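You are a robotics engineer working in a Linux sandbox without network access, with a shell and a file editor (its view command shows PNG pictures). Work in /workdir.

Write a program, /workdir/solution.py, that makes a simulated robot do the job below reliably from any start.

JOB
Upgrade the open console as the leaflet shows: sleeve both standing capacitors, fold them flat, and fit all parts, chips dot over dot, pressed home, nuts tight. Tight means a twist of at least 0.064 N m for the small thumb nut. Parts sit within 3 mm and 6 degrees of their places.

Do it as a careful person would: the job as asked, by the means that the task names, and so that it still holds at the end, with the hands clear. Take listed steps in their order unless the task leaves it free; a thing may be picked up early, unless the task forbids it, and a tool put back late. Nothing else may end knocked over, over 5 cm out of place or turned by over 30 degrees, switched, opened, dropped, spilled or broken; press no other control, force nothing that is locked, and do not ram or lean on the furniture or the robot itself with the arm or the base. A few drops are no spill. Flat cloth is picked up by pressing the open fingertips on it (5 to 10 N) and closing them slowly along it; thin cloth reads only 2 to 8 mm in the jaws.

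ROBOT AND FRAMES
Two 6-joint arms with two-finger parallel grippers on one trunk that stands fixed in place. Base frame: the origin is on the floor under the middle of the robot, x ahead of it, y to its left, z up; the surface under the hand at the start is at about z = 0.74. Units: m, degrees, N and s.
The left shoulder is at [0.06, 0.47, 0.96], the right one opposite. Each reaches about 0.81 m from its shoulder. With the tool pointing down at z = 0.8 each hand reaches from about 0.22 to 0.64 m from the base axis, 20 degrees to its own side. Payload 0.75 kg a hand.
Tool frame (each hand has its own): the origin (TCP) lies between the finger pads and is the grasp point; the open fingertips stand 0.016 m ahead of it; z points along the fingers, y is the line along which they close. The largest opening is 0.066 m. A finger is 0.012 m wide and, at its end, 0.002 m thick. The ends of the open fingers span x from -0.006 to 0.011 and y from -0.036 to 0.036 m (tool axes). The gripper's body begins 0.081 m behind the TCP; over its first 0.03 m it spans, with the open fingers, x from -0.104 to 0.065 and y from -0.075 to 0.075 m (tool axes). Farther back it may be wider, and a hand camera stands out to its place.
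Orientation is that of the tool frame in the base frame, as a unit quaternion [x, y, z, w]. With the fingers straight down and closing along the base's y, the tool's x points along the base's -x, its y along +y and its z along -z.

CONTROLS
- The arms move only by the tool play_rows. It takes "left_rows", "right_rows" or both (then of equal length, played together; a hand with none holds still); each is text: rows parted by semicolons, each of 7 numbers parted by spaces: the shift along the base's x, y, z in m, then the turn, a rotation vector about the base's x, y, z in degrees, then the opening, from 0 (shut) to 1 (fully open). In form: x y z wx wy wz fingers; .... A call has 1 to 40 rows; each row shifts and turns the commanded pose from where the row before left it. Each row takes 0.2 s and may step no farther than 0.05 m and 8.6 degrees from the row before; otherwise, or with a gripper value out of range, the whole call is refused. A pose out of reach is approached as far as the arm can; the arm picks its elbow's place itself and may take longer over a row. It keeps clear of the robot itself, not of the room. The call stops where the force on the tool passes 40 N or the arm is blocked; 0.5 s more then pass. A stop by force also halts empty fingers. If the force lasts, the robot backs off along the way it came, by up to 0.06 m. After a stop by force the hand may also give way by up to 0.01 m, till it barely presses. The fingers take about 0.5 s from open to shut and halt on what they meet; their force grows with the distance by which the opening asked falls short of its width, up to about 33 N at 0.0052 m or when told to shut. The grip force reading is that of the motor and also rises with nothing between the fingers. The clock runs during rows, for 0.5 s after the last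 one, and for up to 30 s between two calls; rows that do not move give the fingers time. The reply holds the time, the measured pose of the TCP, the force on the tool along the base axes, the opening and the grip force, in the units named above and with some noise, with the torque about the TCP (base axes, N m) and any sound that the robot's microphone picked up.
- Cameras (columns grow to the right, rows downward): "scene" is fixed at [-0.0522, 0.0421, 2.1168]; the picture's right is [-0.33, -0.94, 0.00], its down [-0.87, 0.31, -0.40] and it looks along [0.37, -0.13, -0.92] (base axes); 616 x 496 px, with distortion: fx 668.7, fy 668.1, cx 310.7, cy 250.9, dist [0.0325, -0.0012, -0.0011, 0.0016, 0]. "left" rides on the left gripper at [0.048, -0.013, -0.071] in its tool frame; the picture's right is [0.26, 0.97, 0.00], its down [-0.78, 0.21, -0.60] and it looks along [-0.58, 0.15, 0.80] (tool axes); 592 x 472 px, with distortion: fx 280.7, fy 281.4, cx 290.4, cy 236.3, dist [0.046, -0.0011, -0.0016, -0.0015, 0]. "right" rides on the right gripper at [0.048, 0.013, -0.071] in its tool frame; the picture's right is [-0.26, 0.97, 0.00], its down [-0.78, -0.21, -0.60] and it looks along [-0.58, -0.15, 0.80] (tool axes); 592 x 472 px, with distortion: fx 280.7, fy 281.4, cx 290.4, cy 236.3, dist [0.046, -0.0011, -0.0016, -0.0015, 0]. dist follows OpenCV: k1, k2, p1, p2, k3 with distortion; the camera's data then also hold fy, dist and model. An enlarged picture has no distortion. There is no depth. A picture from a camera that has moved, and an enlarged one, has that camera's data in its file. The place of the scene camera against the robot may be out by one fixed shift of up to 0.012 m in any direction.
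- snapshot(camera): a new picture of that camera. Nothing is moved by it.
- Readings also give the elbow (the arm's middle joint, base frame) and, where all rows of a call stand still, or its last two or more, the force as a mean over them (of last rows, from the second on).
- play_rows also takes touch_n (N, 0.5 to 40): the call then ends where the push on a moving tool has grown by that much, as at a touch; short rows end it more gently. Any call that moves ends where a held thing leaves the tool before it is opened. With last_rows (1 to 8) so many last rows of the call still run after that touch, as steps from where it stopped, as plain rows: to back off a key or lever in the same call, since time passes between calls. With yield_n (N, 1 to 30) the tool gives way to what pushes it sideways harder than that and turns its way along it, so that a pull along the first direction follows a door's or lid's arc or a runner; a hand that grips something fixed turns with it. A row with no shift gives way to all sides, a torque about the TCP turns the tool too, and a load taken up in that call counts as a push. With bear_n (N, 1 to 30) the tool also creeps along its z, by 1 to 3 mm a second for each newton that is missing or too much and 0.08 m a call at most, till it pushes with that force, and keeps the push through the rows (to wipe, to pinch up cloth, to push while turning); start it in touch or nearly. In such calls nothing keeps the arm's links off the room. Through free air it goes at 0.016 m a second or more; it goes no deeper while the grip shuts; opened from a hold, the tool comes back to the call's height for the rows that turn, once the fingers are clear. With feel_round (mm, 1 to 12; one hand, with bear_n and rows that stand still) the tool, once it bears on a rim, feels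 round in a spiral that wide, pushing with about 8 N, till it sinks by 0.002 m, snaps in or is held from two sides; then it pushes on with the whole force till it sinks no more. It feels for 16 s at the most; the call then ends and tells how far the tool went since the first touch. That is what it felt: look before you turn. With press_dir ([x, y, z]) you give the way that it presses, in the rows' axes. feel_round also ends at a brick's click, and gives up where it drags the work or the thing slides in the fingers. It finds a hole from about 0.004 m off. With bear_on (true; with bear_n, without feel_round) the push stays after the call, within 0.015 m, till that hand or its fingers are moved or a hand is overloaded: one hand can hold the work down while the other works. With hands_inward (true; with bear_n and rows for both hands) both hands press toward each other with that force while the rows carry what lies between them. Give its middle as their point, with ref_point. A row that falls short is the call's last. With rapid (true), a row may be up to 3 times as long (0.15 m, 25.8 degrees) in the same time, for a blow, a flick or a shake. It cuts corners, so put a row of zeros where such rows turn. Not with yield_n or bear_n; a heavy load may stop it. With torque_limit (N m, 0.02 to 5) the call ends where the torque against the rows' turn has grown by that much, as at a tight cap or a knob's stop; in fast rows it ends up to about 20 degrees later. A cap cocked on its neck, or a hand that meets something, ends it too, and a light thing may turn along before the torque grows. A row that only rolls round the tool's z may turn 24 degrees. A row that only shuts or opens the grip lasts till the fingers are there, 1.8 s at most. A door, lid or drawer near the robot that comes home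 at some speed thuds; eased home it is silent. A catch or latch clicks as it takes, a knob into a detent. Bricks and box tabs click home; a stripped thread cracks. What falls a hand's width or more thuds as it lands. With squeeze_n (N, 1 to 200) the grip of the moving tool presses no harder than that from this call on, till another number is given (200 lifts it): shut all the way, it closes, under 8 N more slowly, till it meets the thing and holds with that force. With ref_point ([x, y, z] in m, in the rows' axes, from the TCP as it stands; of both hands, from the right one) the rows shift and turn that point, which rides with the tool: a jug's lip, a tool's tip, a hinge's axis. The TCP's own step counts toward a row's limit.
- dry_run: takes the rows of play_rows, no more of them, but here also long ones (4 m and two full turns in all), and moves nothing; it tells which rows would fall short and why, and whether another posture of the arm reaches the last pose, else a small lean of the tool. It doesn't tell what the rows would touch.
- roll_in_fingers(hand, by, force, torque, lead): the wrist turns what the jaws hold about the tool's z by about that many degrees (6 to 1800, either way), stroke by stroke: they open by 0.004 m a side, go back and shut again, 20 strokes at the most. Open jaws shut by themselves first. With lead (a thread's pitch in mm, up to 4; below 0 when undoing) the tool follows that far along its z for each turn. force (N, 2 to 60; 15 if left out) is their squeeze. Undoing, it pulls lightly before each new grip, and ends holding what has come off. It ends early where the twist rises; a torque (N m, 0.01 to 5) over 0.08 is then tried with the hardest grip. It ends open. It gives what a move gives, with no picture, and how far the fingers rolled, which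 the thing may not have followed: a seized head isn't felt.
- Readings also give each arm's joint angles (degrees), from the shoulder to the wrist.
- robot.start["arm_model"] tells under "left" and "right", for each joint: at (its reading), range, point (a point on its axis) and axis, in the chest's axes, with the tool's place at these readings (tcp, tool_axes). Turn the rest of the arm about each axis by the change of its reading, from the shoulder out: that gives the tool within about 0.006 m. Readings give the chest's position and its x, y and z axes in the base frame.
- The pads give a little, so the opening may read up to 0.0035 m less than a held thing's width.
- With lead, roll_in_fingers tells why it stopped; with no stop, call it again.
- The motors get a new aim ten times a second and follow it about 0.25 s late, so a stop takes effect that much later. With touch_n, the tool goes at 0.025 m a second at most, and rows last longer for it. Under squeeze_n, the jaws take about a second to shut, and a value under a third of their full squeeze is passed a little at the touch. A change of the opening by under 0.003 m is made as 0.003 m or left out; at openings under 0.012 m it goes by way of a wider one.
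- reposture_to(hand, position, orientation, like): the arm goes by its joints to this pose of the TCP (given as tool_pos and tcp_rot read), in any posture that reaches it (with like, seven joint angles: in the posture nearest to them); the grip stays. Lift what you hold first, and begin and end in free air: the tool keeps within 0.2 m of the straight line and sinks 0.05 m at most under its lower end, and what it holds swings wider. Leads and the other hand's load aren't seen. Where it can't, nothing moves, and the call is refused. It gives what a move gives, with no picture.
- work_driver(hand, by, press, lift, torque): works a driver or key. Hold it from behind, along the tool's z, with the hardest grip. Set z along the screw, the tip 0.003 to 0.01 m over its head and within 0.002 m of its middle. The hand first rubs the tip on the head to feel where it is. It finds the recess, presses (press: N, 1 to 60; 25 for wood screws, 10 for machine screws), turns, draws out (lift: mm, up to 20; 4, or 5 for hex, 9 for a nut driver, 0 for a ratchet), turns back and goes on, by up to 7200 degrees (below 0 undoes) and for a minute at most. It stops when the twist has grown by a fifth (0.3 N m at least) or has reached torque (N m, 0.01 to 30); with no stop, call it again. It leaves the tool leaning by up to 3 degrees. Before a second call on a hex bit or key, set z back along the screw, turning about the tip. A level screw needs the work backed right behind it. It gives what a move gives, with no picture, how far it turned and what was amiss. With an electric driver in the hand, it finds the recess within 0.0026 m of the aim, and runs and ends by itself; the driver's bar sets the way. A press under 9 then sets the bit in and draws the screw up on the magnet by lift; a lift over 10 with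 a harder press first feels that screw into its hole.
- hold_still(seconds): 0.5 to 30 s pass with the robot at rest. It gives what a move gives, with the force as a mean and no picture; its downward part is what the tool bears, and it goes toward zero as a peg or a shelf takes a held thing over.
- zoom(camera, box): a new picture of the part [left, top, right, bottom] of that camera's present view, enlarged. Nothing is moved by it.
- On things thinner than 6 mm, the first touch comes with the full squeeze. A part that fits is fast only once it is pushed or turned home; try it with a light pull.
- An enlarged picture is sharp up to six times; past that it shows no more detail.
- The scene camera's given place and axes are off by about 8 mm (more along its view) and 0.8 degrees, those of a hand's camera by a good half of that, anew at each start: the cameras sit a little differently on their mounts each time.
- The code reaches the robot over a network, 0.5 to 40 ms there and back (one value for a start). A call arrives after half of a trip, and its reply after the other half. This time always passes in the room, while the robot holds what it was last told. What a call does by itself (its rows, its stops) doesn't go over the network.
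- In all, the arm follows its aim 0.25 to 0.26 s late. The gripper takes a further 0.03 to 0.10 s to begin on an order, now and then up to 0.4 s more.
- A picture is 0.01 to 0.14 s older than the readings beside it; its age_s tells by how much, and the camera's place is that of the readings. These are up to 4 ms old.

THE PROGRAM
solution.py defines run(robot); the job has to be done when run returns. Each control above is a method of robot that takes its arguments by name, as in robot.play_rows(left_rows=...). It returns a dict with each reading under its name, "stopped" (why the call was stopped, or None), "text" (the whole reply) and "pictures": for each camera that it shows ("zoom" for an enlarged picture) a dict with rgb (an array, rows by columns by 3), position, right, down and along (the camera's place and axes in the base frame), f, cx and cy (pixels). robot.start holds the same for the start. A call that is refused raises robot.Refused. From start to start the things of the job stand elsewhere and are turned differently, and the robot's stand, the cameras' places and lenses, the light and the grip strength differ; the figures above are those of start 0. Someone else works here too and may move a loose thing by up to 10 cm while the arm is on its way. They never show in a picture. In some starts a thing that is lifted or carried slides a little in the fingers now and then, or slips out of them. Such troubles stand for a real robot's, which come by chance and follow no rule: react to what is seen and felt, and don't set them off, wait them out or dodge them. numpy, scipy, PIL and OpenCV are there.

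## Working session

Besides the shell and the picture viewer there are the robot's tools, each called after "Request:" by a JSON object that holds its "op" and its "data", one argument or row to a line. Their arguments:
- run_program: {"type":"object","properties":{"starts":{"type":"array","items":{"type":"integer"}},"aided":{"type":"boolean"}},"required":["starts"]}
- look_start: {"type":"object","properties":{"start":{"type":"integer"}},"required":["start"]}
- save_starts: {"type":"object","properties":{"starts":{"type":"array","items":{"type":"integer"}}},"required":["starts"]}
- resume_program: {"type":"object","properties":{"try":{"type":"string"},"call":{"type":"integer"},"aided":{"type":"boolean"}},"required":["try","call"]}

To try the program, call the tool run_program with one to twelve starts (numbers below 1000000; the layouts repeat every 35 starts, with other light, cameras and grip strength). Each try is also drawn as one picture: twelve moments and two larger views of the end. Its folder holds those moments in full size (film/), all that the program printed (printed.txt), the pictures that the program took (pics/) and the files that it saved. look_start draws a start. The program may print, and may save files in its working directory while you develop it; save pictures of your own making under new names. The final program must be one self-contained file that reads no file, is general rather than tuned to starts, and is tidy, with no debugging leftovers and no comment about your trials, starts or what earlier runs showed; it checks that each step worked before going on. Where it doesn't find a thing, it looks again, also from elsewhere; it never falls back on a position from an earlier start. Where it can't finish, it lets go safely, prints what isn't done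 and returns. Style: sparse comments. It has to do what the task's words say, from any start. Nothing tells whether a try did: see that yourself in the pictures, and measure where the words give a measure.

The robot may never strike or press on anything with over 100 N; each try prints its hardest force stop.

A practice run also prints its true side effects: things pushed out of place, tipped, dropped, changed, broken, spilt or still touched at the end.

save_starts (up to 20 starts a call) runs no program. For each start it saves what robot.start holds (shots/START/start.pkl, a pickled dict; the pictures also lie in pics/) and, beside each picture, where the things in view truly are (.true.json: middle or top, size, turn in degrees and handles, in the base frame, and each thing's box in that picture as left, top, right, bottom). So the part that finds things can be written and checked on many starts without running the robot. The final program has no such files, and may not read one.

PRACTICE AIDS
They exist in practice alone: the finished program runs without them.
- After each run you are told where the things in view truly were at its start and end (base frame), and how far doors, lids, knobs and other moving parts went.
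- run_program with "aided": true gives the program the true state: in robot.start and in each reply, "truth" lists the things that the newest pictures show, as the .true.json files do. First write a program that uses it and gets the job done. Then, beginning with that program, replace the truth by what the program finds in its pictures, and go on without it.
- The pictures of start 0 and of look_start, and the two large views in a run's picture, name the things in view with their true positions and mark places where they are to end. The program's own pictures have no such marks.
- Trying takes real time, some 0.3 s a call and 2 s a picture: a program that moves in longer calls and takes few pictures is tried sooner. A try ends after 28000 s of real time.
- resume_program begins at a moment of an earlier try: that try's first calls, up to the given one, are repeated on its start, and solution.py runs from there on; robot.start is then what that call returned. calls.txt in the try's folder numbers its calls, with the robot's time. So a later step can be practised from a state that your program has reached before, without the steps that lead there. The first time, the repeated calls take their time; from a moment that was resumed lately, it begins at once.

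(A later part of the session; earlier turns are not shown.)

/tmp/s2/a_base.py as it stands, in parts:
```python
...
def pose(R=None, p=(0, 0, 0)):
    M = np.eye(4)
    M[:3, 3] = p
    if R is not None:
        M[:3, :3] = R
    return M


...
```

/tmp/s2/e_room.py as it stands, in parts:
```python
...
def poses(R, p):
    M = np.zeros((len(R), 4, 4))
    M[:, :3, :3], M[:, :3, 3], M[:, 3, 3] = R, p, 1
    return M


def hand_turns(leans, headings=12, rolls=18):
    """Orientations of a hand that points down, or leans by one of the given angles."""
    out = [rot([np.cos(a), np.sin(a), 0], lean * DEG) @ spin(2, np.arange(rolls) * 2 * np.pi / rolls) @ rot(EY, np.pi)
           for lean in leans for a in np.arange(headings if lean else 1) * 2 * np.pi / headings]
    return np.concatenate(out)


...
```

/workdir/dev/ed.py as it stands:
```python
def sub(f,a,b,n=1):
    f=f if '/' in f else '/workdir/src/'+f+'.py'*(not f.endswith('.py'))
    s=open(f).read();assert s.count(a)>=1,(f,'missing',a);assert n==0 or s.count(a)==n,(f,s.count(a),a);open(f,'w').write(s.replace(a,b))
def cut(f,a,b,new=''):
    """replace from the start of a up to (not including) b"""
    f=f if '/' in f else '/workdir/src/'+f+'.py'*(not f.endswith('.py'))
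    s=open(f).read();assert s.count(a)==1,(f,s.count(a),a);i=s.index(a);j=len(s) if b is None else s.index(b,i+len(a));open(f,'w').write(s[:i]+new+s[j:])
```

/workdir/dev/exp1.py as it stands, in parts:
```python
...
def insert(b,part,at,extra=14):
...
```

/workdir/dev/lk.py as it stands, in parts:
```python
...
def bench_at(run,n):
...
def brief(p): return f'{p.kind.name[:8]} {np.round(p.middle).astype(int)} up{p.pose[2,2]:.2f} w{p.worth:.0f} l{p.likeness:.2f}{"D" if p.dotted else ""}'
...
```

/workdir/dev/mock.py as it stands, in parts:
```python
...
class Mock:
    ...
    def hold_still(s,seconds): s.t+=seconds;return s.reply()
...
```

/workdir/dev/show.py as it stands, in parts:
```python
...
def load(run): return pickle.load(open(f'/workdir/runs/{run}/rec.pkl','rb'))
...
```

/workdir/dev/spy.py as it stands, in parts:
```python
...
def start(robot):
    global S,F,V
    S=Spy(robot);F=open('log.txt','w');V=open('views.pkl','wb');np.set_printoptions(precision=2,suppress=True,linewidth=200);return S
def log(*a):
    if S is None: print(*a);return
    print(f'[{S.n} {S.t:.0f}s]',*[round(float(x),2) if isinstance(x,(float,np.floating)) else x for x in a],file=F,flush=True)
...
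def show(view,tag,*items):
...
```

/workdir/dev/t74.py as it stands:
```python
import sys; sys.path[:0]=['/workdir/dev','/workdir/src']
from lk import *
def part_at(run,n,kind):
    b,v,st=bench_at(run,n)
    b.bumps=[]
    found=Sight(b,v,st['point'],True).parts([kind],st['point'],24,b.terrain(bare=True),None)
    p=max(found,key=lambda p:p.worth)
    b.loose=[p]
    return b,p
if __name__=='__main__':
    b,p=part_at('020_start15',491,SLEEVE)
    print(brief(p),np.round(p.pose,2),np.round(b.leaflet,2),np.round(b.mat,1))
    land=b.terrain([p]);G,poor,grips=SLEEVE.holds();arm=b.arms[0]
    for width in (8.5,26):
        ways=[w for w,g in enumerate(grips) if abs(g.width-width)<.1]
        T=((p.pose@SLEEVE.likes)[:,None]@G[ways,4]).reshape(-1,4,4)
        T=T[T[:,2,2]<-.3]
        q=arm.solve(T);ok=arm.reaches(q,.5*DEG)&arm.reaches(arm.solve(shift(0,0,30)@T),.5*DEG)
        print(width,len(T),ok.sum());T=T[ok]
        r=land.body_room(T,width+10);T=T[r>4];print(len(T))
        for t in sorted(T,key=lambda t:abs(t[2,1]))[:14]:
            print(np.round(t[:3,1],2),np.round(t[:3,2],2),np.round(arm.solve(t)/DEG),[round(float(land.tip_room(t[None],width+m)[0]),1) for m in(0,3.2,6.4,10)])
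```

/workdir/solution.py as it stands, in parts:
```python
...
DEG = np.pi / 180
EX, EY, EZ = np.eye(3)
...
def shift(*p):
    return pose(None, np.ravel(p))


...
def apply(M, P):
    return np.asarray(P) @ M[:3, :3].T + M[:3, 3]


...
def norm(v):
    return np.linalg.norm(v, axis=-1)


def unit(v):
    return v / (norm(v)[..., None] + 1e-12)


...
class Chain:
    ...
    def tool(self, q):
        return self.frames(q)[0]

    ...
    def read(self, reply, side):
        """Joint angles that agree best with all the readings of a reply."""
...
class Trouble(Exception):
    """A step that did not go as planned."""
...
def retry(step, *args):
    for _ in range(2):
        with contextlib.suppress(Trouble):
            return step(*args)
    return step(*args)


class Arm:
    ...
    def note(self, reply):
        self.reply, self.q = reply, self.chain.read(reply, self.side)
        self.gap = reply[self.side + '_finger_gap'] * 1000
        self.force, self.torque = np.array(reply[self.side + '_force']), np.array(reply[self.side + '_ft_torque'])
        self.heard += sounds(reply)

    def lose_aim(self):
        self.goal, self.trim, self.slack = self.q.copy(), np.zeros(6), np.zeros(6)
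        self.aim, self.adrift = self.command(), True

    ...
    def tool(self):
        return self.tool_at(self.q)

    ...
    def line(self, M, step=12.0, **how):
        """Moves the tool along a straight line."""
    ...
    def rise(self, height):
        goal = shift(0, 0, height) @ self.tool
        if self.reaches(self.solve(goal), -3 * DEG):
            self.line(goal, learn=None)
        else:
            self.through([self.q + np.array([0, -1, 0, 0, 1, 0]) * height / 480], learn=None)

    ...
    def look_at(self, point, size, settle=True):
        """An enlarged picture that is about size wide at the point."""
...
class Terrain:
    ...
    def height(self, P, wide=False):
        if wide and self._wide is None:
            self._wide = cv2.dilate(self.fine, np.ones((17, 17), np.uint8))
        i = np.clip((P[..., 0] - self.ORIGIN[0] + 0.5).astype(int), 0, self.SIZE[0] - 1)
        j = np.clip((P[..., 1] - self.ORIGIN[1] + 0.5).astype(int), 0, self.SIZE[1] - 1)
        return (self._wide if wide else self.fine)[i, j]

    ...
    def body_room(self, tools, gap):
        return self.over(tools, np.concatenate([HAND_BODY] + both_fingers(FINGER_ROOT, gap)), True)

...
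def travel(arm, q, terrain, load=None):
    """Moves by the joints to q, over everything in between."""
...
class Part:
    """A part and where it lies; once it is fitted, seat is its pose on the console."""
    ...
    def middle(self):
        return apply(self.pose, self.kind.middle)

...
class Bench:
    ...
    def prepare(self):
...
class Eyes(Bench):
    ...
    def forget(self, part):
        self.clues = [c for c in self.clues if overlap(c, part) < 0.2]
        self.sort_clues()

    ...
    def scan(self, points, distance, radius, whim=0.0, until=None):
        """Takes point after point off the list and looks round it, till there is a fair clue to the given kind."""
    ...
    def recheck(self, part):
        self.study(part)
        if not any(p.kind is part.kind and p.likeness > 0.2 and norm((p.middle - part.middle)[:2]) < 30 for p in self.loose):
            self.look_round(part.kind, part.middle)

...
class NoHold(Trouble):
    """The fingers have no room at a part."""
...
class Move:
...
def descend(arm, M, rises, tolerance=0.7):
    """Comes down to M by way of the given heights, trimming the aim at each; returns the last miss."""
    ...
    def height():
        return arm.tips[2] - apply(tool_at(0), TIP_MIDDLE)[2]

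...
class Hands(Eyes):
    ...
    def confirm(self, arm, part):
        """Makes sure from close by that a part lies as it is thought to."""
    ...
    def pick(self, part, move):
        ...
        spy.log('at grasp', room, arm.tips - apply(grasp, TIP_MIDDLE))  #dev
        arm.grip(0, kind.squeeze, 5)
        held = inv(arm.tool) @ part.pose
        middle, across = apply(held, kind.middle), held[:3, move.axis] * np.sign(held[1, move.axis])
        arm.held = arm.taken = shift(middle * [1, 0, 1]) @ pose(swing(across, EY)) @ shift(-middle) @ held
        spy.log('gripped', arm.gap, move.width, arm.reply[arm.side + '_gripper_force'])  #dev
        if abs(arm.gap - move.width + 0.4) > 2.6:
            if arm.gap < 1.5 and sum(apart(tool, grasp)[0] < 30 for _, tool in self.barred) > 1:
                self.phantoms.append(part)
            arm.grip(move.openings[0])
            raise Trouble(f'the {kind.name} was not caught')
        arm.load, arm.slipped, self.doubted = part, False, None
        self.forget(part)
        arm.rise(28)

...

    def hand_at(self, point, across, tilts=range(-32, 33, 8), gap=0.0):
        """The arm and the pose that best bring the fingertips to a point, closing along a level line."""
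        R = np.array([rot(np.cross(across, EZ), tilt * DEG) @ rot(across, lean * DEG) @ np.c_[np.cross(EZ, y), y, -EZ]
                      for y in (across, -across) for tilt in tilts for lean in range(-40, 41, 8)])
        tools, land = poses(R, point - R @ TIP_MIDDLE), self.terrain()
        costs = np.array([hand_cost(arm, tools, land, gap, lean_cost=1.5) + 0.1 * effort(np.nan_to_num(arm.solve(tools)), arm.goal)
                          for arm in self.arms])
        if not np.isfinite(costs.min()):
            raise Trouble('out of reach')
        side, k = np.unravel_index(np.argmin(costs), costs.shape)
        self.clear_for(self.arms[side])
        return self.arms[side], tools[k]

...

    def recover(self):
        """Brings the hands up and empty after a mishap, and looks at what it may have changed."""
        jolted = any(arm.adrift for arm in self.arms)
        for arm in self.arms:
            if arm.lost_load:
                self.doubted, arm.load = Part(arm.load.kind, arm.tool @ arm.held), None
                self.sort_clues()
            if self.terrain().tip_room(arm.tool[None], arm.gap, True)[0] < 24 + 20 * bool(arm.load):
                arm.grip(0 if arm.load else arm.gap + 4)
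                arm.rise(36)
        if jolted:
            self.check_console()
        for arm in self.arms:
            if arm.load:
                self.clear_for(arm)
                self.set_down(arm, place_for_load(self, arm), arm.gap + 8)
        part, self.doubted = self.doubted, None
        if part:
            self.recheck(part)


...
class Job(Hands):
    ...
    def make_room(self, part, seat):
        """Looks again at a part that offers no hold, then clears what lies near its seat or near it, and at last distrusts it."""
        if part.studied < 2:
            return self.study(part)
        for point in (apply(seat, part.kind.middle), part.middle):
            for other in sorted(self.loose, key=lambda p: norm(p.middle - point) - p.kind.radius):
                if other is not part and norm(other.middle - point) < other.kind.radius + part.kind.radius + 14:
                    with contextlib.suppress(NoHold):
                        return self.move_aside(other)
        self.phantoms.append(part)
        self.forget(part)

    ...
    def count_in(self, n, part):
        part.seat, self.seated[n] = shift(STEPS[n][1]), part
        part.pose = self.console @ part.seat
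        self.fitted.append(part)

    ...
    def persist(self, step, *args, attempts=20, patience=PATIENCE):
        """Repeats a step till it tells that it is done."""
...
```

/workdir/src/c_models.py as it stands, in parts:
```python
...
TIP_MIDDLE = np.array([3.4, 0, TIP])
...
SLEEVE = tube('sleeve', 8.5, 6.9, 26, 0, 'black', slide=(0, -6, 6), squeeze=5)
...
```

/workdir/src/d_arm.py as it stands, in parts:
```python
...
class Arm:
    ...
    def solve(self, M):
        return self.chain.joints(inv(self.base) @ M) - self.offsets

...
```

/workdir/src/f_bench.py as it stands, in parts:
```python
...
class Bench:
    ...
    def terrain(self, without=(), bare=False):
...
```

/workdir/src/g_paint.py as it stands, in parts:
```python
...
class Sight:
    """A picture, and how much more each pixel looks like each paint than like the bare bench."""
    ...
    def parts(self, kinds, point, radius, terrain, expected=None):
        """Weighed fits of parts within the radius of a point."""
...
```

```bash
cd /workdir; cat > /tmp/a.py <<'E'
import sys; sys.path[:0]=['/workdir/dev','/workdir/src']
from lk import *
for n in (487,491,494,553):
    b,v,st=bench_at('020_start15',n)
    found=Sight(b,v,st['point'],True).parts([SLEEVE],st['point'],30,b.terrain(bare=True),None)
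    for p in found: print(n,brief(p),np.round(p.pose[:3,2],2))
E
python3 /tmp/a.py; sed -n 150,381p src/g_paint.py
```

```text
487 sleeve [658 -75 744] up-0.00 w63 l1.14 [ 0.5   0.87 -0.  ]
487 sleeve [656 -73 749] up0.38 w67 l1.25 [0.36 0.85 0.38]
487 sleeve [661 -90 744] up-0.01 w200 l3.70 [-0.78  0.63 -0.01]
491 sleeve [660 -91 744] up-0.01 w34 l0.58 [-0.61  0.79 -0.01]
491 sleeve [660 -76 744] up-0.02 w88 l1.45 [ 0.61  0.79 -0.02]
494 sleeve [660 -91 744] up-0.01 w48 l0.74 [-0.67  0.74 -0.01]
553 sleeve [661 -90 744] up0.00 w158 l2.58 [-0.77  0.63  0.  ]
553 sleeve [660 -77 744] up0.01 w100 l1.61 [0.66 0.75 0.01]
        window = np.ones((int(10 / self.grain) | 1,) * 2, np.uint8)
        small = cv2.morphologyEx(np.where(valid, cv2.blur(image, (3, 3)), -9)[::4, ::4], cv2.MORPH_OPEN, window[:3, :3])
        small = cv2.dilate(small, window)
        return cv2.resize(cv2.erode(np.where(small > -9, small, 9), window), image.shape[::-1], interpolation=cv2.INTER_NEAREST)

    def _spread(self, image):
        small = cv2.resize(np.float32(image), None, fx=1 / 8, fy=1 / 8, interpolation=cv2.INTER_AREA)
        return cv2.resize(cv2.GaussianBlur(small, (0, 0), 2 / self.grain), image.shape[::-1])

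    def weigh(self, kind, M, reach=0):
        """How much of the picture a part explains, in square millimetres, at the best place within reach of M."""
        view, (h, w), middle = self.small, self.open.shape, apply(M, kind.middle)
        seen, corner = paint_map(kind.sketch, view, M)
        local = inv(view.camera) @ M
        P, along, out, tone, weight, _, _ = kind.sketch.edges(inv(local)[:3, 3])
        _, u, n = project_edges(view, local, P, along, out)
        ticks = np.unique(np.round(np.linspace(-reach, reach, min(2 * reach + 1, 9)) / self.grain)).astype(np.int32)

        def at(x, y):
            x, y = np.clip(np.int32(x) + ticks[:, None], 0, w - 1), np.clip(np.int32(y) + ticks[:, None], 0, h - 1)
            return (x + w * y[:, None]).reshape(len(ticks) ** 2, -1)

        rows, columns = np.nonzero(seen)
        skip = 1 + len(rows) // 500 * (reach > 0)
        rows, columns = rows[::skip], columns[::skip]
        cells, area = at(columns + corner[0], rows + corner[1]), skip * (apply(inv(view.camera), middle)[2] / view.f) ** 2
        worth = area * self.gains.take(cells + h * w * np.int32(seen[rows, columns])).sum(1)
        inner = sample(np.pad(seen, 1), (u + n * 2 / self.grain - corner + 1)[None])[0] > 0
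        marks = at(*np.round(u).T)
        matcher = self.matchers[reach > 3]
        y, x = (v // int(matcher.stride) for v in np.divmod(marks, w))
        support = matcher.maps[tone + 1, matcher.way(n), y, x] / 255
        reward, toll = (v.take(marks + h * w * np.int32(inner)) for v in self.rewards)
        worth += (support * reward - toll) @ weight * kind.sketch.step
        k = np.argmax(worth)
        step = ticks[[k % len(ticks), k // len(ticks)]]
        worth = min(worth[k], worth[k] * odds(kind, M))
        return Part(kind, shift(view.on_level(view.project(middle) + step, middle[2]) - middle) @ M, worth,
                    area * self.open.take(cells[k]).sum() + 20)

    def judge(self, kind, fit):
        """Weighs an exact fit, also by its edges and by its dot or hole."""
        part = self.weigh(kind, fit.pose)
        mark = mark_shows(self.view, kind, fit.pose)
        part.worth = (part.worth + EDGE_BONUS * odds(kind, fit.pose) * max(fit.score - 0.5, 0) * fit.seen) * (0.6 if mark is False else 1)
        part.dotted = bool(mark)
        part.score = fit.score  #dev
        if kind in CHIPS and abs(fit.pose[2, 1]) > 0.7:
            pins = pins_seen(self.view, kind, fit.pose)
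            part.worth = part.worth + PIN_BONUS * part.area * (pins - 0.5) if pins > 0.3 else 0.0
            return part
        size = kind.shape.hi - kind.shape.lo
        length = fit.pose[:3, np.argmax(size)]
        if not mark and np.abs(length @ self.rim_ways).max() > 0.985:
            # The shadow of the tray's rim goes on beyond the ends, but a part does not.
            part.worth -= max(0, *[self.weigh(kind, shift(side * size.max() * length) @ fit.pose, 1).worth for side in (-1, 1)])
        return part

    def polish(self, kind, M, tilt=3):
        return self.judge(kind, fit_edges(kind.shape, self.view, M, 2 * self.scale, about_middle(kind, M, (3, 3, 1), (tilt, tilt, 6))))

    def trace(self, part, terrain):
        """Weighed fits of a part that is expected near a known pose."""
        kind, fits = part.kind, []
        for M in (part.pose, *settle(kind, part.pose, terrain)):
            M = track(kind.shape, self.view, M, 9, about_middle(kind, M, (3, 3, 1.5), (4, 4, 6)), range(-16, 17, 8), grain=0.5).pose
            fits += [self.polish(kind, N) for N in (M, settle(kind, M, terrain)[-1])]
        return [max(fits, key=lambda f: f.worth)]

    def guesses(self, kind, point, radius):
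        """Rough poses of parts that may lie within the radius of a point."""
        grain = max(1.2, kind.radius / 14)
        n, margin = int(radius / grain), int(kind.radius / grain) + 1
        steps = np.arange(-n - margin, n + margin + 1) * grain
        grid = np.stack(np.meshgrid(point[0] + steps, point[1] - steps, [point[2] + 6]), -1)[:, :, 0]
        u, inner = self.small.project(grid), grid[margin:-margin, margin:-margin]
        maps = functools.cache(lambda k: sample(cv2.blur(self.evidence[k], (3, 3)), u) * np.float32(self.small.free(u, 0)))
        for lie, rest in enumerate(kind.lies):
            turns, masks = zip(*stencils(kind, lie, grain))
            area = sum(mask.sum() for k, mask in masks[0].items() if k != OUTLINE)
            if sum(np.sum(maps(k) > 0.3) for k in masks[0]) < 0.12 * area:
                continue
            sums = np.array([sum(cv2.matchTemplate(maps(k), mask, cv2.TM_CCORR) for k, mask in m.items() if maps(k).any())
                             for m in masks])
            best = sums.max(0)
            for _ in range(5):
                i, j = np.unravel_index(np.argmax(best), best.shape)
                if best[i, j] < 0.08 * area:
                    break
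                yield Part(kind, pose(rot(EZ, turns[np.argmax(sums[:, i, j])]), inner[i, j]) @ rest, best[i, j] * grain ** 2)
                cv2.circle(best, (int(j), int(i)), int(max(0.8 * kind.radius, 9) / grain), 0, -1)

    def combs(self, point, radius):
        """Middles and headings of rows of pins, which are all that a chip on its side shows."""
        steps = np.arange(-radius - 14, radius + 14, 0.6)
        grid = np.stack(np.meshgrid(point[0] + steps, point[1] + steps, [point[2] + 12]), -1)[:, :, 0]
        u, image = self.small.project(grid), lightness(self.view, grid, 0.2 * self.scale)
        waves = np.fft.fft2((image - cv2.GaussianBlur(image, (0, 0), 2)) * sample(self.plain, u) * self.small.free(u, 0))
        frequency = np.stack(np.meshgrid(*[np.float32(np.fft.fftfreq(len(steps), 0.6))] * 2))
        turns, strength = np.arange(18) * 10 * DEG, []
        for turn in turns:
            along, across = np.tensordot(np.float32(rot(EZ, -turn)[:2, :2]), frequency, 1)
            strength.append(np.abs(np.fft.ifft2(waves * np.exp(-970 * (along - 1 / PITCH) ** 2 - 33 * across ** 2))))
        best = np.max(strength, 0)
        for _ in range(4):
            i, j = np.unravel_index(np.argmax(best), best.shape)
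            if best[i, j] > 0.025:
                yield grid[i, j], turns[np.argmax([s[i, j] for s in strength])]
                cv2.circle(best, (int(j), int(i)), 46, 0, -1)

    def chips_on_side(self, kinds, place, heading, terrain):
        for kind, turn in itertools.product(kinds, (heading, heading + np.pi)):
            M = settle(kind, pose(rot(EZ, turn), place) @ kind.lies[1], terrain, False)[0]
            row = apply(M, [0, 7.7, 4.5])
            M = shift(self.view.on_level(self.view.project(place), row[2]) - row) @ M
            starts = [max((self.weigh(kind, turned(kind, M, a), 7) for a in (-5, 0, 5)), key=lambda f: f.worth).pose,
                      track(kind.shape, self.view, M, 7, about_middle(kind, M, (3, 3, 1), (3, 3, 6)), (-5, 0, 5), grain=0.5).pose]
            yield max((self.polish(kind, M) for M in starts), key=lambda f: f.worth)

    def recast(self, fit, kind):
        """A chip of another length that shares an end with the one that was fitted."""
        step = kind.outer[:, 0].max() - fit.kind.outer[:, 0].max()
        best = max((self.weigh(kind, fit.pose @ shift(end * step, 0, 0), 1) for end in (-1, 1)), key=lambda f: f.worth)
        return self.polish(kind, best.pose) if best.likeness > 0.2 else best

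    def nut_at(self, middle, terrain):
        """The best of all the ways that a nut may lie at a place, since its outline hardly tells them apart."""
        matcher = Matcher(self.view, 0.4 * self.scale)
        starts = [matcher.match(NUT.shape, settle(NUT, pose(rot(EZ, turn * DEG), middle) @ lie, terrain, False)[0], 4)
                  for lie in NUT.lies for turn in range(0, 360, 360 if abs(lie[2, 2]) > 0.9 else 10)]
        fits = [fit_edges(NUT.shape, self.view, M, self.scale, about_middle(NUT, M, (3, 3, 1), (3, 3, 6)))
                for _, M in sorted(starts, key=lambda start: -start[0])[:12]]
        return max((self.judge(NUT, fit) for fit in fits), key=lambda f: f.worth)

    def parts(self, kinds, point, radius, terrain, expected=None):
        """Weighed fits of parts within the radius of a point."""
        fits, eye = [], self.view.camera[:3, 3]
        for guess in strongest([g for kind in kinds for g in self.guesses(kind, point, radius)], 0.1, 36):
            kind = guess.kind
            for turn in (0, 180)[:2 if len(kind.likes) == 1 and kind is not JACK else 1]:
                M = settle(kind, turned(kind, guess.pose, turn), terrain, False)[0]
                middle, top = apply(M, kind.middle), apply(M, kind.outer)[:, 2].max()
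                above = 0.5 * (middle[2] + top) - point[2] - 6
                fits.append(self.weigh(kind, shift((eye - middle) * [1, 1, 0] * above / (eye[2] - middle[2])) @ M, 7))
        better = []
        for fit in strongest([f for f in fits if f.likeness > -0.2], 0.0, 8):
            kind = fit.kind
            fit = max([self.weigh(kind, turned(kind, fit.pose, turn), 3) for turn in (-7, 0, 7)], key=lambda f: f.worth)
            if fit.likeness > -0.1:
                better += [self.weigh(kind, M, 2) for M in settle(kind, fit.pose, terrain)]
        fits = [self.polish(fit.kind, fit.pose) for fit in strongest([f for f in better if f.likeness > 0.02], 0.0, 5)]
        fits += self.trace(expected, terrain) if expected else []
        if radius < 30:
            fits += [self.nut_at(f.middle, terrain) for f in share_out(fits, [NUT]) if f.likeness > 0.2]
        chips = [kind for kind in kinds if kind in CHIPS]
        for fit in strongest([f for f in fits if f.kind in CHIPS and f.likeness > 0.3 and abs(f.pose[2, 2]) > 0.7], 0.0, 1):
            fits += [self.recast(fit, kind) for kind in chips if kind is not fit.kind]
        for place, heading in self.combs(point, radius) if chips else ():
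            if not any(f.likeness > 0.7 and norm((apply(f.pose, f.kind.skin) - place)[:, :2]).min() < 6 for f in fits):
                fits += self.chips_on_side(chips, place, heading, terrain)
        return [f for f in fits if f.likeness > 0.1 and f.worth > 30 and in_view(self.view, f) > 0.5]


def in_view(view, part):
    return view.free(view.project(apply(part.pose, part.kind.skin))).mean()


def mark_shows(view, kind, M):
    """Whether a chip's dot, or the bore of a standing nut or spacer, is where M has it; None where the view can't tell."""
    eye = apply(inv(M), view.camera[:3, 3])
    marks = [p for p in kind.shape.pieces if p.paint in ('dot', 'hole') and angle(eye, p.facing * EZ) < (62 if p.tone > 0 else 45) * DEG]
    if not marks or kind not in (*CHIPS, NUT, SPACER):
        return None
    ring = spin(2, np.arange(12) * 30 * DEG) @ EX
    u = view.project(apply(M, marks[0].middle + np.array([(0.8 if kind in CHIPS else 1.4) * ring, 3.4 * ring])))
    if not view.free(u[0]).all():
        return None
    inside, outside = sample(view.soft(0.7), u)[..., 2 if kind in CHIPS else 0] + 10
    STAT.append((kind.name, np.sort(inside)[2] / np.median(outside), np.sort(outside)[2] / np.median(outside), np.sort(inside)[2] / np.sort(outside)[1]))  #dev
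    return bool(np.sort(inside)[2] > 1.2 * np.median(outside) if kind in CHIPS else np.sort(inside)[2] < 0.85 * np.sort(outside)[1])


def lightness(view, points, blur=0.7):
    return np.log(sample(view.soft(blur), view.project(points)).sum(2) + 45)


def pins_seen(view, kind, M):
    """How well the upper row of pins of a chip on its side shows where M has it, and no farther; 1 at best."""
    count = round((kind.outer[:, 0].max() - 0.8) * 2 / PITCH) + 4
    x = (np.arange(8 * count) + 0.5 - 4 * count) * PITCH / 8
    strips = np.stack(np.meshgrid(x, 7.7 * np.sign(M[2, 1]), [1.5, 2.5, 3.5, 5, 5.8, 8.7, 9.5, 10.5]), -1)[0]
    waves = (lightness(view, apply(M, strips)) * np.exp(2j * np.pi * x / PITCH)[:, None]).reshape(count, 8, -1).mean(1)
    tips, row, behind = (np.abs(waves[2:-2, k].mean()) for k in (slice(3), slice(5), slice(5, 8)))
    if row < 0.02 or behind > tips:
        return 0.0
    shown = np.clip(1.5 * np.real(waves[:, :5].mean(1) / waves[2:-2, :5].mean()), 0, 1)
    return shown[2:-2].mean() - 0.2 * (shown[:2].sum() + shown[-2:].sum())


def turned(kind, M, degrees):
    middle = apply(M, kind.hull[0].middle)
    return shift(middle) @ pose(rot(EZ, degrees * DEG)) @ shift(-middle) @ M


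def strongest(fits, share, most):
    """Leaves out the fits that have many better ones, or a far better one, in their place, unless they are the closest likeness."""
    worth, likeness, radius = np.reshape([(f.worth, f.likeness, f.kind.radius) for f in fits], (-1, 3)).T
    middles, kept = np.array([f.middle[:2] for f in fits]), []
    for fit, at in zip(fits, middles):
        near = norm(middles - at) < 0.5 * radius
        better = worth[near & (worth > fit.worth)]
        closest = fit.likeness > 0.4 and np.sum(likeness[near] > fit.likeness) < min(most, 3) - 1
        if closest or (len(better) < most and fit.worth > share * better.max(initial=0) - 300 * (share == 0)):
            kept.append(fit)
    return kept


def overlap(a, b):
    """The share of the smaller of two lying parts that the other covers, seen from above."""
    A, B = (cv2.convexHull(apply(p.pose, p.kind.outer)[:, :2].astype(np.float32)) for p in (a, b))
    return cv2.intersectConvexConvex(A, B)[0] / min(cv2.contourArea(A), cv2.contourArea(B))


def share_out(fits, wanted):
    """The fits that best make up the wanted kinds, with no two in one place."""
    places = []
    for fit in sorted(fits, key=lambda f: -f.worth):
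        place = next((p for p in places if overlap(p[0], fit) > 0.35), None)
        places.append([fit]) if place is None else place.append(fit)
    table = [[next((f for f in place if f.kind is kind), None) for kind in wanted] for place in places]
    worth = np.array([[f.worth if f else 0 for f in row] for row in table]).reshape(len(places), len(wanted))
    return [table[i][j] for i, j in zip(*linear_sum_assignment(-worth)) if table[i][j]]
```

```bash
cd /workdir; sed -i "s/'020_start15',491/'020_start15',553/" dev/t74.py; cat >> dev/t74.py <<'E'
    print(arm.chain.hand,arm.chain.upper,arm.chain.fore,arm.chain.shoulder)
    for lean in range(0,60,5):
        R=hand_turns((lean,),36,4);T=poses(R,p.middle-R@TIP_MIDDLE+[0,0,-2]);q=arm.solve(T)/DEG
        print(lean,np.nanmax(q[:,2]) if np.isfinite(q).any() else None, np.nanmin(q[:,1]) if np.isfinite(q).any() else None)
E
python3 dev/t74.py; sed -n 120,353p src/d_arm.py
```

```text
sleeve [661 -90 744] up0.00 w158 l2.58 [[ -0.    -0.63  -0.77 670.95]
 [  0.    -0.77   0.63 -97.77]
 [ -1.     0.     0.   744.09]
 [  0.     0.     0.     1.  ]] [[  0.99  -0.15   0.   659.62]
 [  0.15   0.99   0.   -14.13]
 [  0.     0.     1.   740.  ]
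 [  0.     0.     0.     1.  ]] [[  1.    0.    0.  455.4]
 [ -0.    1.    0.  -50.4]
 [  0.    0.    1.  745. ]
 [  0.    0.    0.    1. ]]
8.5 1272 36
0
26 1824 248
8
[-0.77  0.63  0.  ] [ 0.45  0.55 -0.71] [ 27.  65.  50.  38.  27. -52.] [-11.2, -11.2, -13.1, -15.0]
[-0.77  0.63  0.  ] [ 0.45  0.55 -0.71] [ 27.  65.  50.  38.  27. -52.] [-11.2, -11.2, -13.1, -15.0]
[-0.77  0.63  0.  ] [ 0.45  0.55 -0.71] [ 27.  65.  50.  38.  27. -52.] [-11.2, -11.2, -13.1, -15.0]
[-0.77  0.63  0.  ] [ 0.45  0.55 -0.71] [ 27.  65.  50.  38.  27. -52.] [-11.2, -11.2, -13.1, -15.0]
[-0.77  0.63  0.  ] [ 0.45  0.55 -0.71] [ 27.  65.  50.  38.  27. -52.] [-11.2, -11.2, -13.1, -15.0]
[-0.77  0.63  0.  ] [ 0.45  0.55 -0.71] [ 27.  65.  50.  38.  27. -52.] [-11.2, -11.2, -13.1, -15.0]
[-0.77  0.63  0.  ] [ 0.45  0.55 -0.71] [ 27.  65.  50.  38.  27. -52.] [-11.2, -11.2, -13.1, -15.0]
[-0.77  0.63  0.  ] [ 0.45  0.55 -0.71] [ 27.  65.  50.  38.  27. -52.] [-11.2, -11.2, -13.1, -15.0]
199.71064067795686 305.806703654449 300.0020499929959 [  60.  -470.   960.1]
0 nan nan
5 nan nan
10 nan nan
15 nan nan
20 nan nan
25 nan nan
30 24.26123140323202 75.42326835800662
35 39.957708021237636 68.74290817246622
40 49.0275430912509 65.52580792329103
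45 55.61061238085056 63.71545686925275
50 60.60749480632998 62.83923904408936
55 64.37767587476998 62.670545521649295
        self.force, self.torque = np.array(reply[self.side + '_force']), np.array(reply[self.side + '_ft_torque'])
        self.heard += sounds(reply)

    def lose_aim(self):
        self.goal, self.trim, self.slack = self.q.copy(), np.zeros(6), np.zeros(6)
        self.aim, self.adrift = self.command(), True

    def tool_at(self, q):
        return self.base @ self.chain.tool(q + self.offsets)

    @property
    def tool(self):
        return self.tool_at(self.q)

    @property
    def tips(self):
        return apply(self.tool, TIP_MIDDLE)

    @property
    def lost_load(self):
        return self.load is not None and (self.slipped or self.gap < 2.5)

    def solve(self, M):
        return self.chain.joints(inv(self.base) @ M) - self.offsets

    def reaches(self, q, spare=0.0):
        return np.all((q > LOWEST + spare) & (q < HIGHEST - spare), -1)

    def repose(self, q):
        """Goes to a pose in free air in a way that makes the commanded pose known."""
        M = self.chain.tool(self.chain.lead(q, 0))
        like = np.insert(q * [self.chain.sign, 1, 1, self.chain.sign, 1, self.chain.sign], 2, 0) / DEG
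        try:
            self.note(self.robot.reposture_to(hand=self.side, position=list(M[:3, 3] / 1000), like=list(like),
                                              orientation=list(Rotation.from_matrix(M[:3, :3]).as_quat())))
        except self.robot.Refused:
            return
        self.lose_aim()
        if not self.reply['stopped']:
            self.aim, self.adrift = M, False

    def send(self, aims, pace=1.0, rest=0, **options):
        """Plays rows through the commanded poses; pace is the share of the longest allowed row."""
        rows = []
        for M in aims:
            move, turn = M[:3, 3] - self.aim[:3, 3], rotvec(M[:3, :3] @ self.aim[:3, :3].T) / DEG
            n = int(max(norm(move) / 49, norm(turn) / 8.5) / pace) + 1
            rows += [np.r_[move / 1000, turn] / n] * n
            self.aim = M
        rows += [np.zeros(6)] * rest
        for first in range(0, len(rows), 40):
            text = ';'.join(' '.join(f'{v:.6f}' for v in (*row, np.clip(self.opening / JAWS, 0, 1))) for row in rows[first:first + 40])
            self.note(self.robot.play_rows(**{self.side + '_rows': text}, **options))
            if self.reply['stopped'] or 'out of reach' in self.reply['text']:
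                self.lose_aim()
                self.slipped |= 'left the tool' in self.reply['text']
                raise Trouble(self.reply['stopped'] or 'out of reach')

    def through(self, qs, pace=1.0, rest=1, learn=1.0):
        """Moves through joint poses, leading each joint by its friction; learn is the weight on a miss in height."""
        aims, far = [], np.max(np.abs(qs[-1] - self.goal)) > 6 * DEG
        self.trim *= np.clip(1.2 - np.max(np.abs(qs[-1] - self.goal)) / (20 * DEG), 0, 1)
        for q in qs:
            way = np.clip((q - self.goal) / (0.12 * DEG), -1, 1)
            self.slack = self.slack + np.abs(way) * (np.sign(way) - self.slack)
            self.goal = q
            aims.append(self.command())
        self.send(aims, pace, rest)
        if learn is not None:
            self.correct(0.8 if far else 0.55, learn)

    def tip_jacobian(self):
        J = self.chain.jacobian(self.q)
        J[:3] += np.cross(J[3:].T, TIP * self.chain.tool(self.q)[:3, 2]).T
        return J

    def correct(self, gain, height=1.0, rest=1.0):
        """Trims the command against what the fingertips miss of their goal, mostly with the wrist."""
        J = self.tip_jacobian()
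        miss = np.clip(J @ (self.goal - self.q), -5, 5) * [rest, rest, height, rest, rest, rest]
        ready = (np.array([0.12, 0.3, 0.1, 0.5, 0.5, 0.5]) * DEG) ** 2
        tolerance = np.diag(np.array([0.25, 0.25, 1.2, 0.4 * DEG, 0.4 * DEG, 0.3 * DEG]) ** 2)
        self.trim = np.clip(self.trim + gain * ready * (J.T @ np.linalg.solve(J * ready @ J.T + tolerance, miss)),
                            -2 * DEG, 2 * DEG)

    def command(self, extra=0.0):
        return self.chain.tool(self.chain.lead(self.goal, self.slack) + self.trim + extra)

    def sway(self, radius):
        """Circles the fingertips twice, by the joints that have little friction."""
        turns = np.linspace(0, 4 * np.pi, 21)[1:]
        offsets = np.array([np.cos(turns), np.sin(turns)]) * radius * np.sin(turns / 4)
        J, ready = self.tip_jacobian()[:2], np.array([0.15, 0, 0, 1, 1, 0])
        self.send([self.command(step) for step in ready * (np.linalg.solve(J * ready @ J.T, offsets).T @ J)], rest=1)

    def relax(self):
        """Takes off any push without moving."""
        self.goal, self.slack = self.q.copy(), np.zeros(6)
        self.send([self.command()], rest=1)

    def line(self, M, step=12.0, **how):
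        """Moves the tool along a straight line."""
        here = self.tool_at(self.goal)
        far, turn = apart(here, M)
        n = int(max(far / step, turn / (6 * DEG))) + 1
        qs = self.solve(np.array([blend(here, M, (k + 1) / n) for k in range(n)]))
        if not np.all(self.reaches(qs, -3.5 * DEG)):
            raise Trouble('out of reach')
        self.through(qs, **how)

    def rise(self, height):
        goal = shift(0, 0, height) @ self.tool
        if self.reaches(self.solve(goal), -3 * DEG):
            self.line(goal, learn=None)
        else:
            self.through([self.q + np.array([0, -1, 0, 0, 1, 0]) * height / 480], learn=None)

    def roll(self, q, to, pace=2.7, rest=1, **options):
        """Holds the arm at q and rolls the hand, which shakes the friction off the other joints."""
        turn = to - self.goal[5]
        n = int(abs(turn) / (8.5 * pace * DEG)) + 1
        self.goal, self.slack = np.r_[q[:5], self.goal[5]], np.zeros(6)
        aims = [self.command() @ pose(rot(EZ, turn * k / n)) for k in range(n + 1)]
        self.goal[5] = to
        self.send(aims, pace + 0.01, rest, **options)

    def twist(self, anew=False):
        """The torque with which the hand turns clockwise about the fingers."""
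        if anew:
            self.send([], rest=4)
        spy.log('twist', self.q[5] / DEG, -self.torque @ self.chain.tool(self.q)[:3, 2], (self.goal - self.q)[5] / DEG, self.gap)  #dev
        return -self.torque @ self.chain.tool(self.q)[:3, 2]

    def grip(self, opening, squeeze=None, rest=2):
        self.opening = float(np.clip(opening, 0, JAWS))
        self.send([], rest=rest, **({'squeeze_n': squeeze} if squeeze else {}))

    def push(self, force, **options):
        """Pushes down with the fingertips at their goal."""
        M, axes, points = self.chain.frames(self.goal)
        levers = np.cross(axes, apply(M, TIP_MIDDLE) - points) @ self.base[:3, :3].T
        torques = -force * levers[:, 2]
        self.slack = np.where(np.abs(torques) > 300, np.sign(torques), self.slack)
        self.send([self.command(GIVE * torques)], 0.25, 3, **options)

    def look(self, box=(0, 0, 592, 472), settle=True):
        if settle:
            self.note(self.robot.hold_still(seconds=0.5))
        reply = self.robot.zoom(camera=self.side, box=[int(round(v)) for v in box])
        self.heard += sounds(reply)
        view = View(reply['pictures']['zoom'], self.tool @ self.mount)
        block_fingers(view, self.mount, self.gap)
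        spy.keep(view, self)  #dev
        return view

    def look_at(self, point, size, settle=True):
        """An enlarged picture that is about size wide at the point."""
        lens = self.robot.start['pictures'][self.side]
        height, width = lens['rgb'].shape[:2]
        c = apply(inv(self.tool @ self.mount), point)
        u = c[:2] / max(c[2], 1) * lens['f'] + [lens['cx'], lens['cy']]
        share = np.clip(size * lens['f'] / max(c[2], 1) / height, 1 / 6, 1)
        extent = share * np.array([width, height])
        corner = np.clip(u - extent / 2, 0, [width, height] - extent)
        return self.look(np.r_[corner, corner + extent], settle)

    def find_mount(self):
        """Measures where the camera sits on the hand from the outline of the fingers."""
        shots = []
        for opening in (22, JAWS):
            self.grip(opening)
            view = self.look(settle=False)
            view.blocked[:] = 0
            view.camera = self.mount
            shots.append((FingerOutline(self.gap), view))
        steps = np.stack(np.meshgrid(*[np.arange(-24, 24.1, 1.5)] * 3), -1).reshape(-1, 3)
        score = -0.001 * norm(steps)
        for outline, view in shots:
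            matcher = Matcher(view, 5)
            P, along, out, tone = (v[::3] for v in outline.edges(None)[:4])
            n = project_edges(view, inv(self.mount), P, along, out)[2]
            for point, way in zip(P, n):
                score += matcher.support(view.project(point + steps), way, -1) / len(P)
        best = None
        for k in np.argsort(-score)[[0, 5, 20]]:
            M = shift(steps[k])
            for reach in (12, 6):
                prior, scores = stiffness(6, 0.5), []
                for outline, view in shots:
                    fit = fit_edges(outline, view, M, reach, prior, M if scores else shift(steps[k]))
                    M, prior = fit.pose, prior + fit.info
                    scores.append(fit.score)
            if best is None or sum(scores) > best[0]:
                best = sum(scores), M
        spy.log('mount', best[0], (inv(best[1]) @ self.mount)[:3, 3])  #dev
        if best[0] > 1.2:
            self.mount = inv(best[1]) @ self.mount
        return best[0] > 1.2

    def learn(self, tool, info):
        """Takes in a true tool pose, with its information in the tool's axes, for the present readings."""
        self.sightings.append((self.q, tool, info))
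        prior = np.r_[np.array([1.2, 0.7, 0.9, 3, 2, 3]) * DEG, 60, 60, 1.5, np.array([0.15, 0.15, 10]) * DEG] ** -2
        about = shift(450, 0, 750)
        x = np.r_[self.offsets, untwist(inv(about) @ self.base @ about)]
        for _ in range(4):
            A, b = np.diag(prior), -prior * x
            for q, true, weight in self.sightings:
                M = self.tool_at(q)
                back = np.kron(np.eye(2), M[:3, :3].T)
                moved = np.eye(6)
                moved[:3, 3:] = np.cross(np.eye(3), M[:3, 3] - about[:3, 3]).T
                turned = np.kron(np.eye(2), self.base[:3, :3]) @ self.chain.jacobian(q + self.offsets)
                J, miss = back @ np.c_[turned, moved], untwist(inv(M) @ true)
                weight = weight / (1 + (miss @ weight @ miss / 40 if len(self.sightings) > 3 else 0))
                A, b = A + J.T @ weight @ J, b + J.T @ weight @ miss
            x = x + np.linalg.solve(A, b)
            self.offsets, self.base = x[:6], about @ twist(x[6:]) @ inv(about)


def sounds(reply):
    return re.findall(r'\w+', ' '.join(re.findall(r'^heard: (.*)', reply['text'], re.M)))


def camera_pose(picture):
    u, _, v = np.linalg.svd(np.array([picture['right'], picture['down'], picture['along']]).T)
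    return pose(u @ v, np.array(picture['position']) * 1000)


def carried(info, X):
    """The information on a pose M, restated for the pose M X."""
    A = np.kron(np.eye(2), X[:3, :3])
    A[:3, 3:] = np.cross(X[:3, 3], X[:3, :3].T).T
    return A.T @ info @ A/workdir/dev/t74.py:26: RuntimeWarning: All-NaN slice encountered
  print(lean,np.nanmax(q[:,2]) if np.isfinite(q).any() else None, np.nanmin(q[:,1]) if np.isfinite(q).any() else None)
```

```bash
cd /workdir; python3 - <<'E'
import sys; sys.path.insert(0,'/workdir/dev')
from ed import *
sub('i_hands','''    def hand_at(self, point, across, tilts=range(-32, 33, 8), gap=0.0):''','''    def hand_at(self, point, across, tilts=range(-32, 33, 8), gap=0.0, steepest=40):''')
sub('i_hands','''for lean in range(-40, 41, 8)])''','''for lean in range(-steepest, steepest + 1, 8)])''')
sub('i_hands','''    def recover(self):''','''    def rake(self, part):
        """Draws a part that lies at the end of the arms' reach nearer, with the fingertips behind it."""
        out = min(((part.middle - arm.chain.shoulder) * [1, 1, 0] for arm in self.arms), key=norm)
        if norm(out) < 660 or sum(norm(tool[:3, 3] - part.middle) < 35 for _, tool in self.barred) > 2:
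            raise NoHold(f'raking does not help with the {part.kind.name}')
        out, skin, land = unit(out), apply(part.pose, part.kind.skin) - part.middle, self.terrain([part])
        across, steps = np.cross(EZ, out), -np.arange(36)[:, None] * out
        hook = out * (5 + np.max(skin @ out * (np.abs(skin @ across) < 6))) + EZ * (6 + skin[:, 2].min())
        arm, M = self.hand_at(part.middle + hook, across, (-8, 0, 8), 7, 56)
        self.barred.append((arm.side, M))
        free = land.body_room(np.array([shift(step) @ M for step in steps]), 7) > 2
        way = steps[np.cumprod(free & (land.height(part.middle - 10 * out + steps) < part.middle[2]))[1:].sum()]
        arm.opening, self.doubted = 34, part
        travel(arm, arm.solve(shift(0, 0, 30) @ M), self.terrain())
        self.confirm(arm, part)
        arm.opening, M = 7, shift(part.middle + hook - apply(M, TIP_MIDDLE)) @ M
        descend(arm, M, (18, 10, 0), 1.5)
        spy.log('rake', way, arm.tips - apply(M, TIP_MIDDLE)); spy.show(arm.look_at(part.middle, 80), 'rake', (part.kind.shape, part.pose))  #dev
        arm.line(shift(way) @ M, 4, pace=0.1, learn=None)
        spy.log('raked', arm.tips - apply(M, TIP_MIDDLE)); spy.show(arm.look_at(arm.tips, 80), 'rake', (part.kind.shape, shift(way) @ part.pose))  #dev
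        arm.rise(30)
        self.forget(part)
        self.doubted = None
        self.recheck(Part(part.kind, shift(way) @ part.pose))

    def recover(self):''')
sub('j_job','''        """Looks again at a part that offers no hold, then clears what lies near its seat or near it, and at last distrusts it."""''','''        """Looks again at a part that offers no hold, then clears what is in the way or rakes it nearer, and at last distrusts it."""''')
sub('j_job','''        self.phantoms.append(part)
        self.forget(part)

    def offer''','''        if part.likeness > 0.8:
            with contextlib.suppress(NoHold):
                return self.rake(part)
        self.phantoms.append(part)
        self.forget(part)

    def offer''')
sub('i_hands','''        if not np.isfinite(costs.min()):
            raise Trouble('out of reach')''','''        if not np.isfinite(costs.min()):
            raise NoHold('out of reach')''')
E
cat build.py; python3 build.py dev; cat >> solution.py <<'E'


def run(robot):
    robot = spy.start(robot)
    job = Job(robot)
    job.prepare()
    retry(job.survey)
    job.station = job.console
    p = Part(SLEEVE, job.console)
    job.count_in(0, p); p.fast = True
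    job.scan([np.array([660., -90, 745])], 180, 42)
    print(job.persist(job.fit, 1, attempts=14, patience=1e9))
    job.persist(job.withdraw, attempts=4, patience=np.inf)
E
sed -n 305,314p runs/020_start15/calls.txt; cat dev/spy.py 2>/dev/null | head -60
```

```text
"""python3 build.py dev|final"""
import sys,glob,re,shutil,time,os
mode=sys.argv[1];out=[]
for f in sorted(glob.glob('/workdir/src/?_*.py')):
    t=open(f).read()
    t=re.sub(r'^from [a-z]_\w+ import \*\n+','',t,flags=re.M)
    if mode=='final': t=''.join(l for l in t.splitlines(True) if not l.rstrip().endswith('#dev'))
    else: t=t.replace('import spy  #dev',"import sys; sys.path[:0] = ['/workdir/dev', '/workdir/src']; import spy")
    out.append(t.strip('\n'))
head=open('/workdir/src/head.txt').read()
open('/workdir/solution.py','w').write(head+'\n\n\n'.join(out)+'\n')
os.makedirs('/workdir/old/builds',exist_ok=True);shutil.copy('/workdir/solution.py',time.strftime(f'/workdir/old/builds/%d_%H%M_{mode}.py'))
305 617.8 s play_rows
306 619.4 s play_rows
307 620.5 s play_rows
308 621.6 s play_rows
309 624.8 s play_rows
310 625.8 s hold_still
311 625.9 s zoom
312 633.3 s play_rows
313 634.3 s hold_still
314 634.3 s zoom
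import pickle,time,os,numpy as np,cv2
class Spy:
    """counts calls, gathers truth, logs replies"""
    def __init__(s,robot):
        s._r=robot;s.start=robot.start;s.Refused=robot.Refused;s.n=0;s.truth=[];s.t=0
        s.f=open('replies.pkl','wb');s._keep('start',{},robot.start)
    def _keep(s,name,kw,r):
        for t in r.get('truth') or []:
            s.truth=[o for o in s.truth if o['name']!=t['name'] or (np.linalg.norm(np.subtract(o['centre'],t['centre']))>0.008 and any(k in t['name'] for k in('sleeve','spacer','nut','static','capac')))]+[t]
        s.t=r.get('t',s.t)
        d={k:v for k,v in r.items() if k!='pictures'};d['pictures']={c:{k:v for k,v in p.items() if k!='rgb'} for c,p in (r.get('pictures') or {}).items()}
        pickle.dump((s.n,name,kw,d),s.f);s.f.flush()
    def __getattr__(s,name):
        def call(**kw):
            s.n+=1
            r=getattr(s._r,name)(**kw);s._keep(name,kw,r);return r
        return call
S=None
def start(robot):
    global S,F,V
    S=Spy(robot);F=open('log.txt','w');V=open('views.pkl','wb');np.set_printoptions(precision=2,suppress=True,linewidth=200);return S
def log(*a):
    if S is None: print(*a);return
    print(f'[{S.n} {S.t:.0f}s]',*[round(float(x),2) if isinstance(x,(float,np.floating)) else x for x in a],file=F,flush=True)
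def keep(view,arm,**kw):
    if S is None: return
    view.n=S.n
    pickle.dump(dict(n=S.n,side=arm.side,cam=view.camera,mount=arm.mount,gap=arm.gap,f=view.f,cx=view.middle[0],cy=view.middle[1],**kw),V);V.flush()
def state(tag,**kw):
    if S is not None: pickle.dump(dict(n=S.n,tag=tag,**kw),V);V.flush()
def show(view,tag,*items):
    if S is None: return
    from a_base import inv,apply
    im=np.ascontiguousarray((255*(view.rgb[...,::-1]/255.)**.75).astype(np.uint8))
    for (shape,M),col in zip(items,[(0,255,255),(255,0,255),(0,0,255)]+[(255,255,0)]*50):
        L=inv(view.camera)@M
        for u in view.pixel(apply(L,shape.edges(inv(L)[:3,3])[0])):
            if np.abs(u).max()<3000: cv2.circle(im,tuple((u*16).astype(int)),14,col,-1,cv2.LINE_AA,4)
    cv2.putText(im,f'{getattr(view,"n",S.n)} {tag}',(4,16),0,0.55,(0,255,255),2)
    os.makedirs('dbg',exist_ok=True);cv2.imwrite(f'dbg/{getattr(view,"n",S.n):04d}_{tag.split()[0]}.jpg',im,[1,85])
def crash():
    import traceback;log('CRASH',traceback.format_exc())
def cpu():
    import resource;return f'cpu {time.process_time():.0f} s, {resource.getrusage(0).ru_maxrss//1024} MB'
```

```bash
cd /workdir; python3 - <<'E'
t=open('solution.py').read()
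t=t.replace('''    robot = spy.start(robot)
    job = Job(robot)
    job.prepare()
''','''    import pickle
    robot = spy.start(robot)
    robot.start = pickle.load(open('/workdir/shots/15/start.pkl', 'rb'))
    job = Job(robot)
    now = robot.hold_still(seconds=0.5)
    for arm in job.arms:
        arm.note(now); arm.lose_aim()
    job.prepare()
''')
open('solution.py','w').write(t)
E
tail -22 solution.py
```

```text
    job.persist(job.withdraw, attempts=4, patience=np.inf)
    undone = job.left_to_do()
    print('Not done: ' + ', '.join(undone) if undone else 'The console is upgraded.')
    spy.log('END', undone, spy.cpu())  #dev


def run(robot):
    import pickle
    robot = spy.start(robot)
    robot.start = pickle.load(open('/workdir/shots/15/start.pkl', 'rb'))
    job = Job(robot)
    now = robot.hold_still(seconds=0.5)
    for arm in job.arms:
        arm.note(now); arm.lose_aim()
    job.prepare()
    retry(job.survey)
    job.station = job.console
    p = Part(SLEEVE, job.console)
    job.count_in(0, p); p.fast = True
    job.scan([np.array([660., -90, 745])], 180, 42)
    print(job.persist(job.fit, 1, attempts=14, patience=1e9))
    job.persist(job.withdraw, attempts=4, patience=np.inf)
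```

Request:
{"op": "resume_program", "data": {
  "try": "020_start15",
  "call": 312
}}

```text
start 15: the program ran to its end; ended at 2087 s after 578 calls; force stops 0; side effects: none; picture: runs/021_start15/film.png
truly, at the start (base frame, m): open console middle [0.475, -0.05, 0.766], turned -90.0 degrees; shrink sleeve middle [0.559, 0.153, 0.749], turned -10.0 degrees; shrink sleeve middle [0.361, 0.222, 0.749], turned -3.0 degrees; nylon spacer middle [0.327, -0.071, 0.751], turned -25.0 degrees; heat sink middle [0.278, -0.041, 0.752], turned 88.0 degrees; cartridge guide middle [0.555, -0.26, 0.758], turned -90.0 degrees; static memory chip middle [0.317, 0.153, 0.752], turned -57.0 degrees; static memory chip middle [0.288, 0.293, 0.744], turned 89.0 degrees; boot chip middle [0.414, 0.338, 0.744], turned 161.0 degrees; upgrade card middle [0.363, -0.264, 0.754], turned -20.0 degrees; small thumb nut middle [0.509, -0.289, 0.751], turned 27.0 degrees; small thumb nut middle [0.294, -0.381, 0.747], turned 9.0 degrees; graphics chip middle [0.274, -0.164, 0.744], turned 64.0 degrees; modulator lid middle [0.52, 0.245, 0.757], turned -90.0 degrees; jack block middle [0.476, -0.431, 0.753], turned 90.0 degrees; standing blue capacitor middle [0.477, 0.034, 0.785], turned to 0.0 degrees (shut 0.0, open 90.0)
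truly, at the end (base frame, m): open console middle [0.475, -0.05, 0.766], turned -90.0 degrees; shrink sleeve middle [0.479, 0.034, 0.788], turned -165.0 degrees; shrink sleeve middle [0.662, -0.087, 0.744], turned 51.0 degrees; nylon spacer middle [0.327, -0.071, 0.751], turned -25.0 degrees; nylon spacer middle [0.354, -0.279, 0.751], turned -89.0 degrees; heat sink middle [0.278, -0.041, 0.752], turned 88.0 degrees; cartridge guide middle [0.555, -0.26, 0.758], turned -90.0 degrees; static memory chip middle [0.317, 0.153, 0.752], turned -58.0 degrees; static memory chip middle [0.288, 0.293, 0.744], turned 89.0 degrees; boot chip middle [0.414, 0.338, 0.744], turned 161.0 degrees; upgrade card middle [0.392, -0.489, 0.748], turned -89.0 degrees; small thumb nut middle [0.509, -0.289, 0.751], turned 27.0 degrees; small thumb nut middle [0.294, -0.381, 0.747], turned 9.0 degrees; graphics chip middle [0.274, -0.164, 0.744], turned 64.0 degrees; modulator lid middle [0.52, 0.245, 0.757], turned -90.0 degrees; jack block middle [0.441, -0.453, 0.749], turned 155.0 degrees
truly, parts that move: standing blue capacitor turns from 0 (shut) to 90 (open) degrees: 0 at the start, -4.8 to 0 on the way, -4.8 at the end; standing brown capacitor turns from 0 (shut) to 90 (open) degrees: 0 at the start, 0 to 0.8 on the way, 0.7 at the end
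False
```

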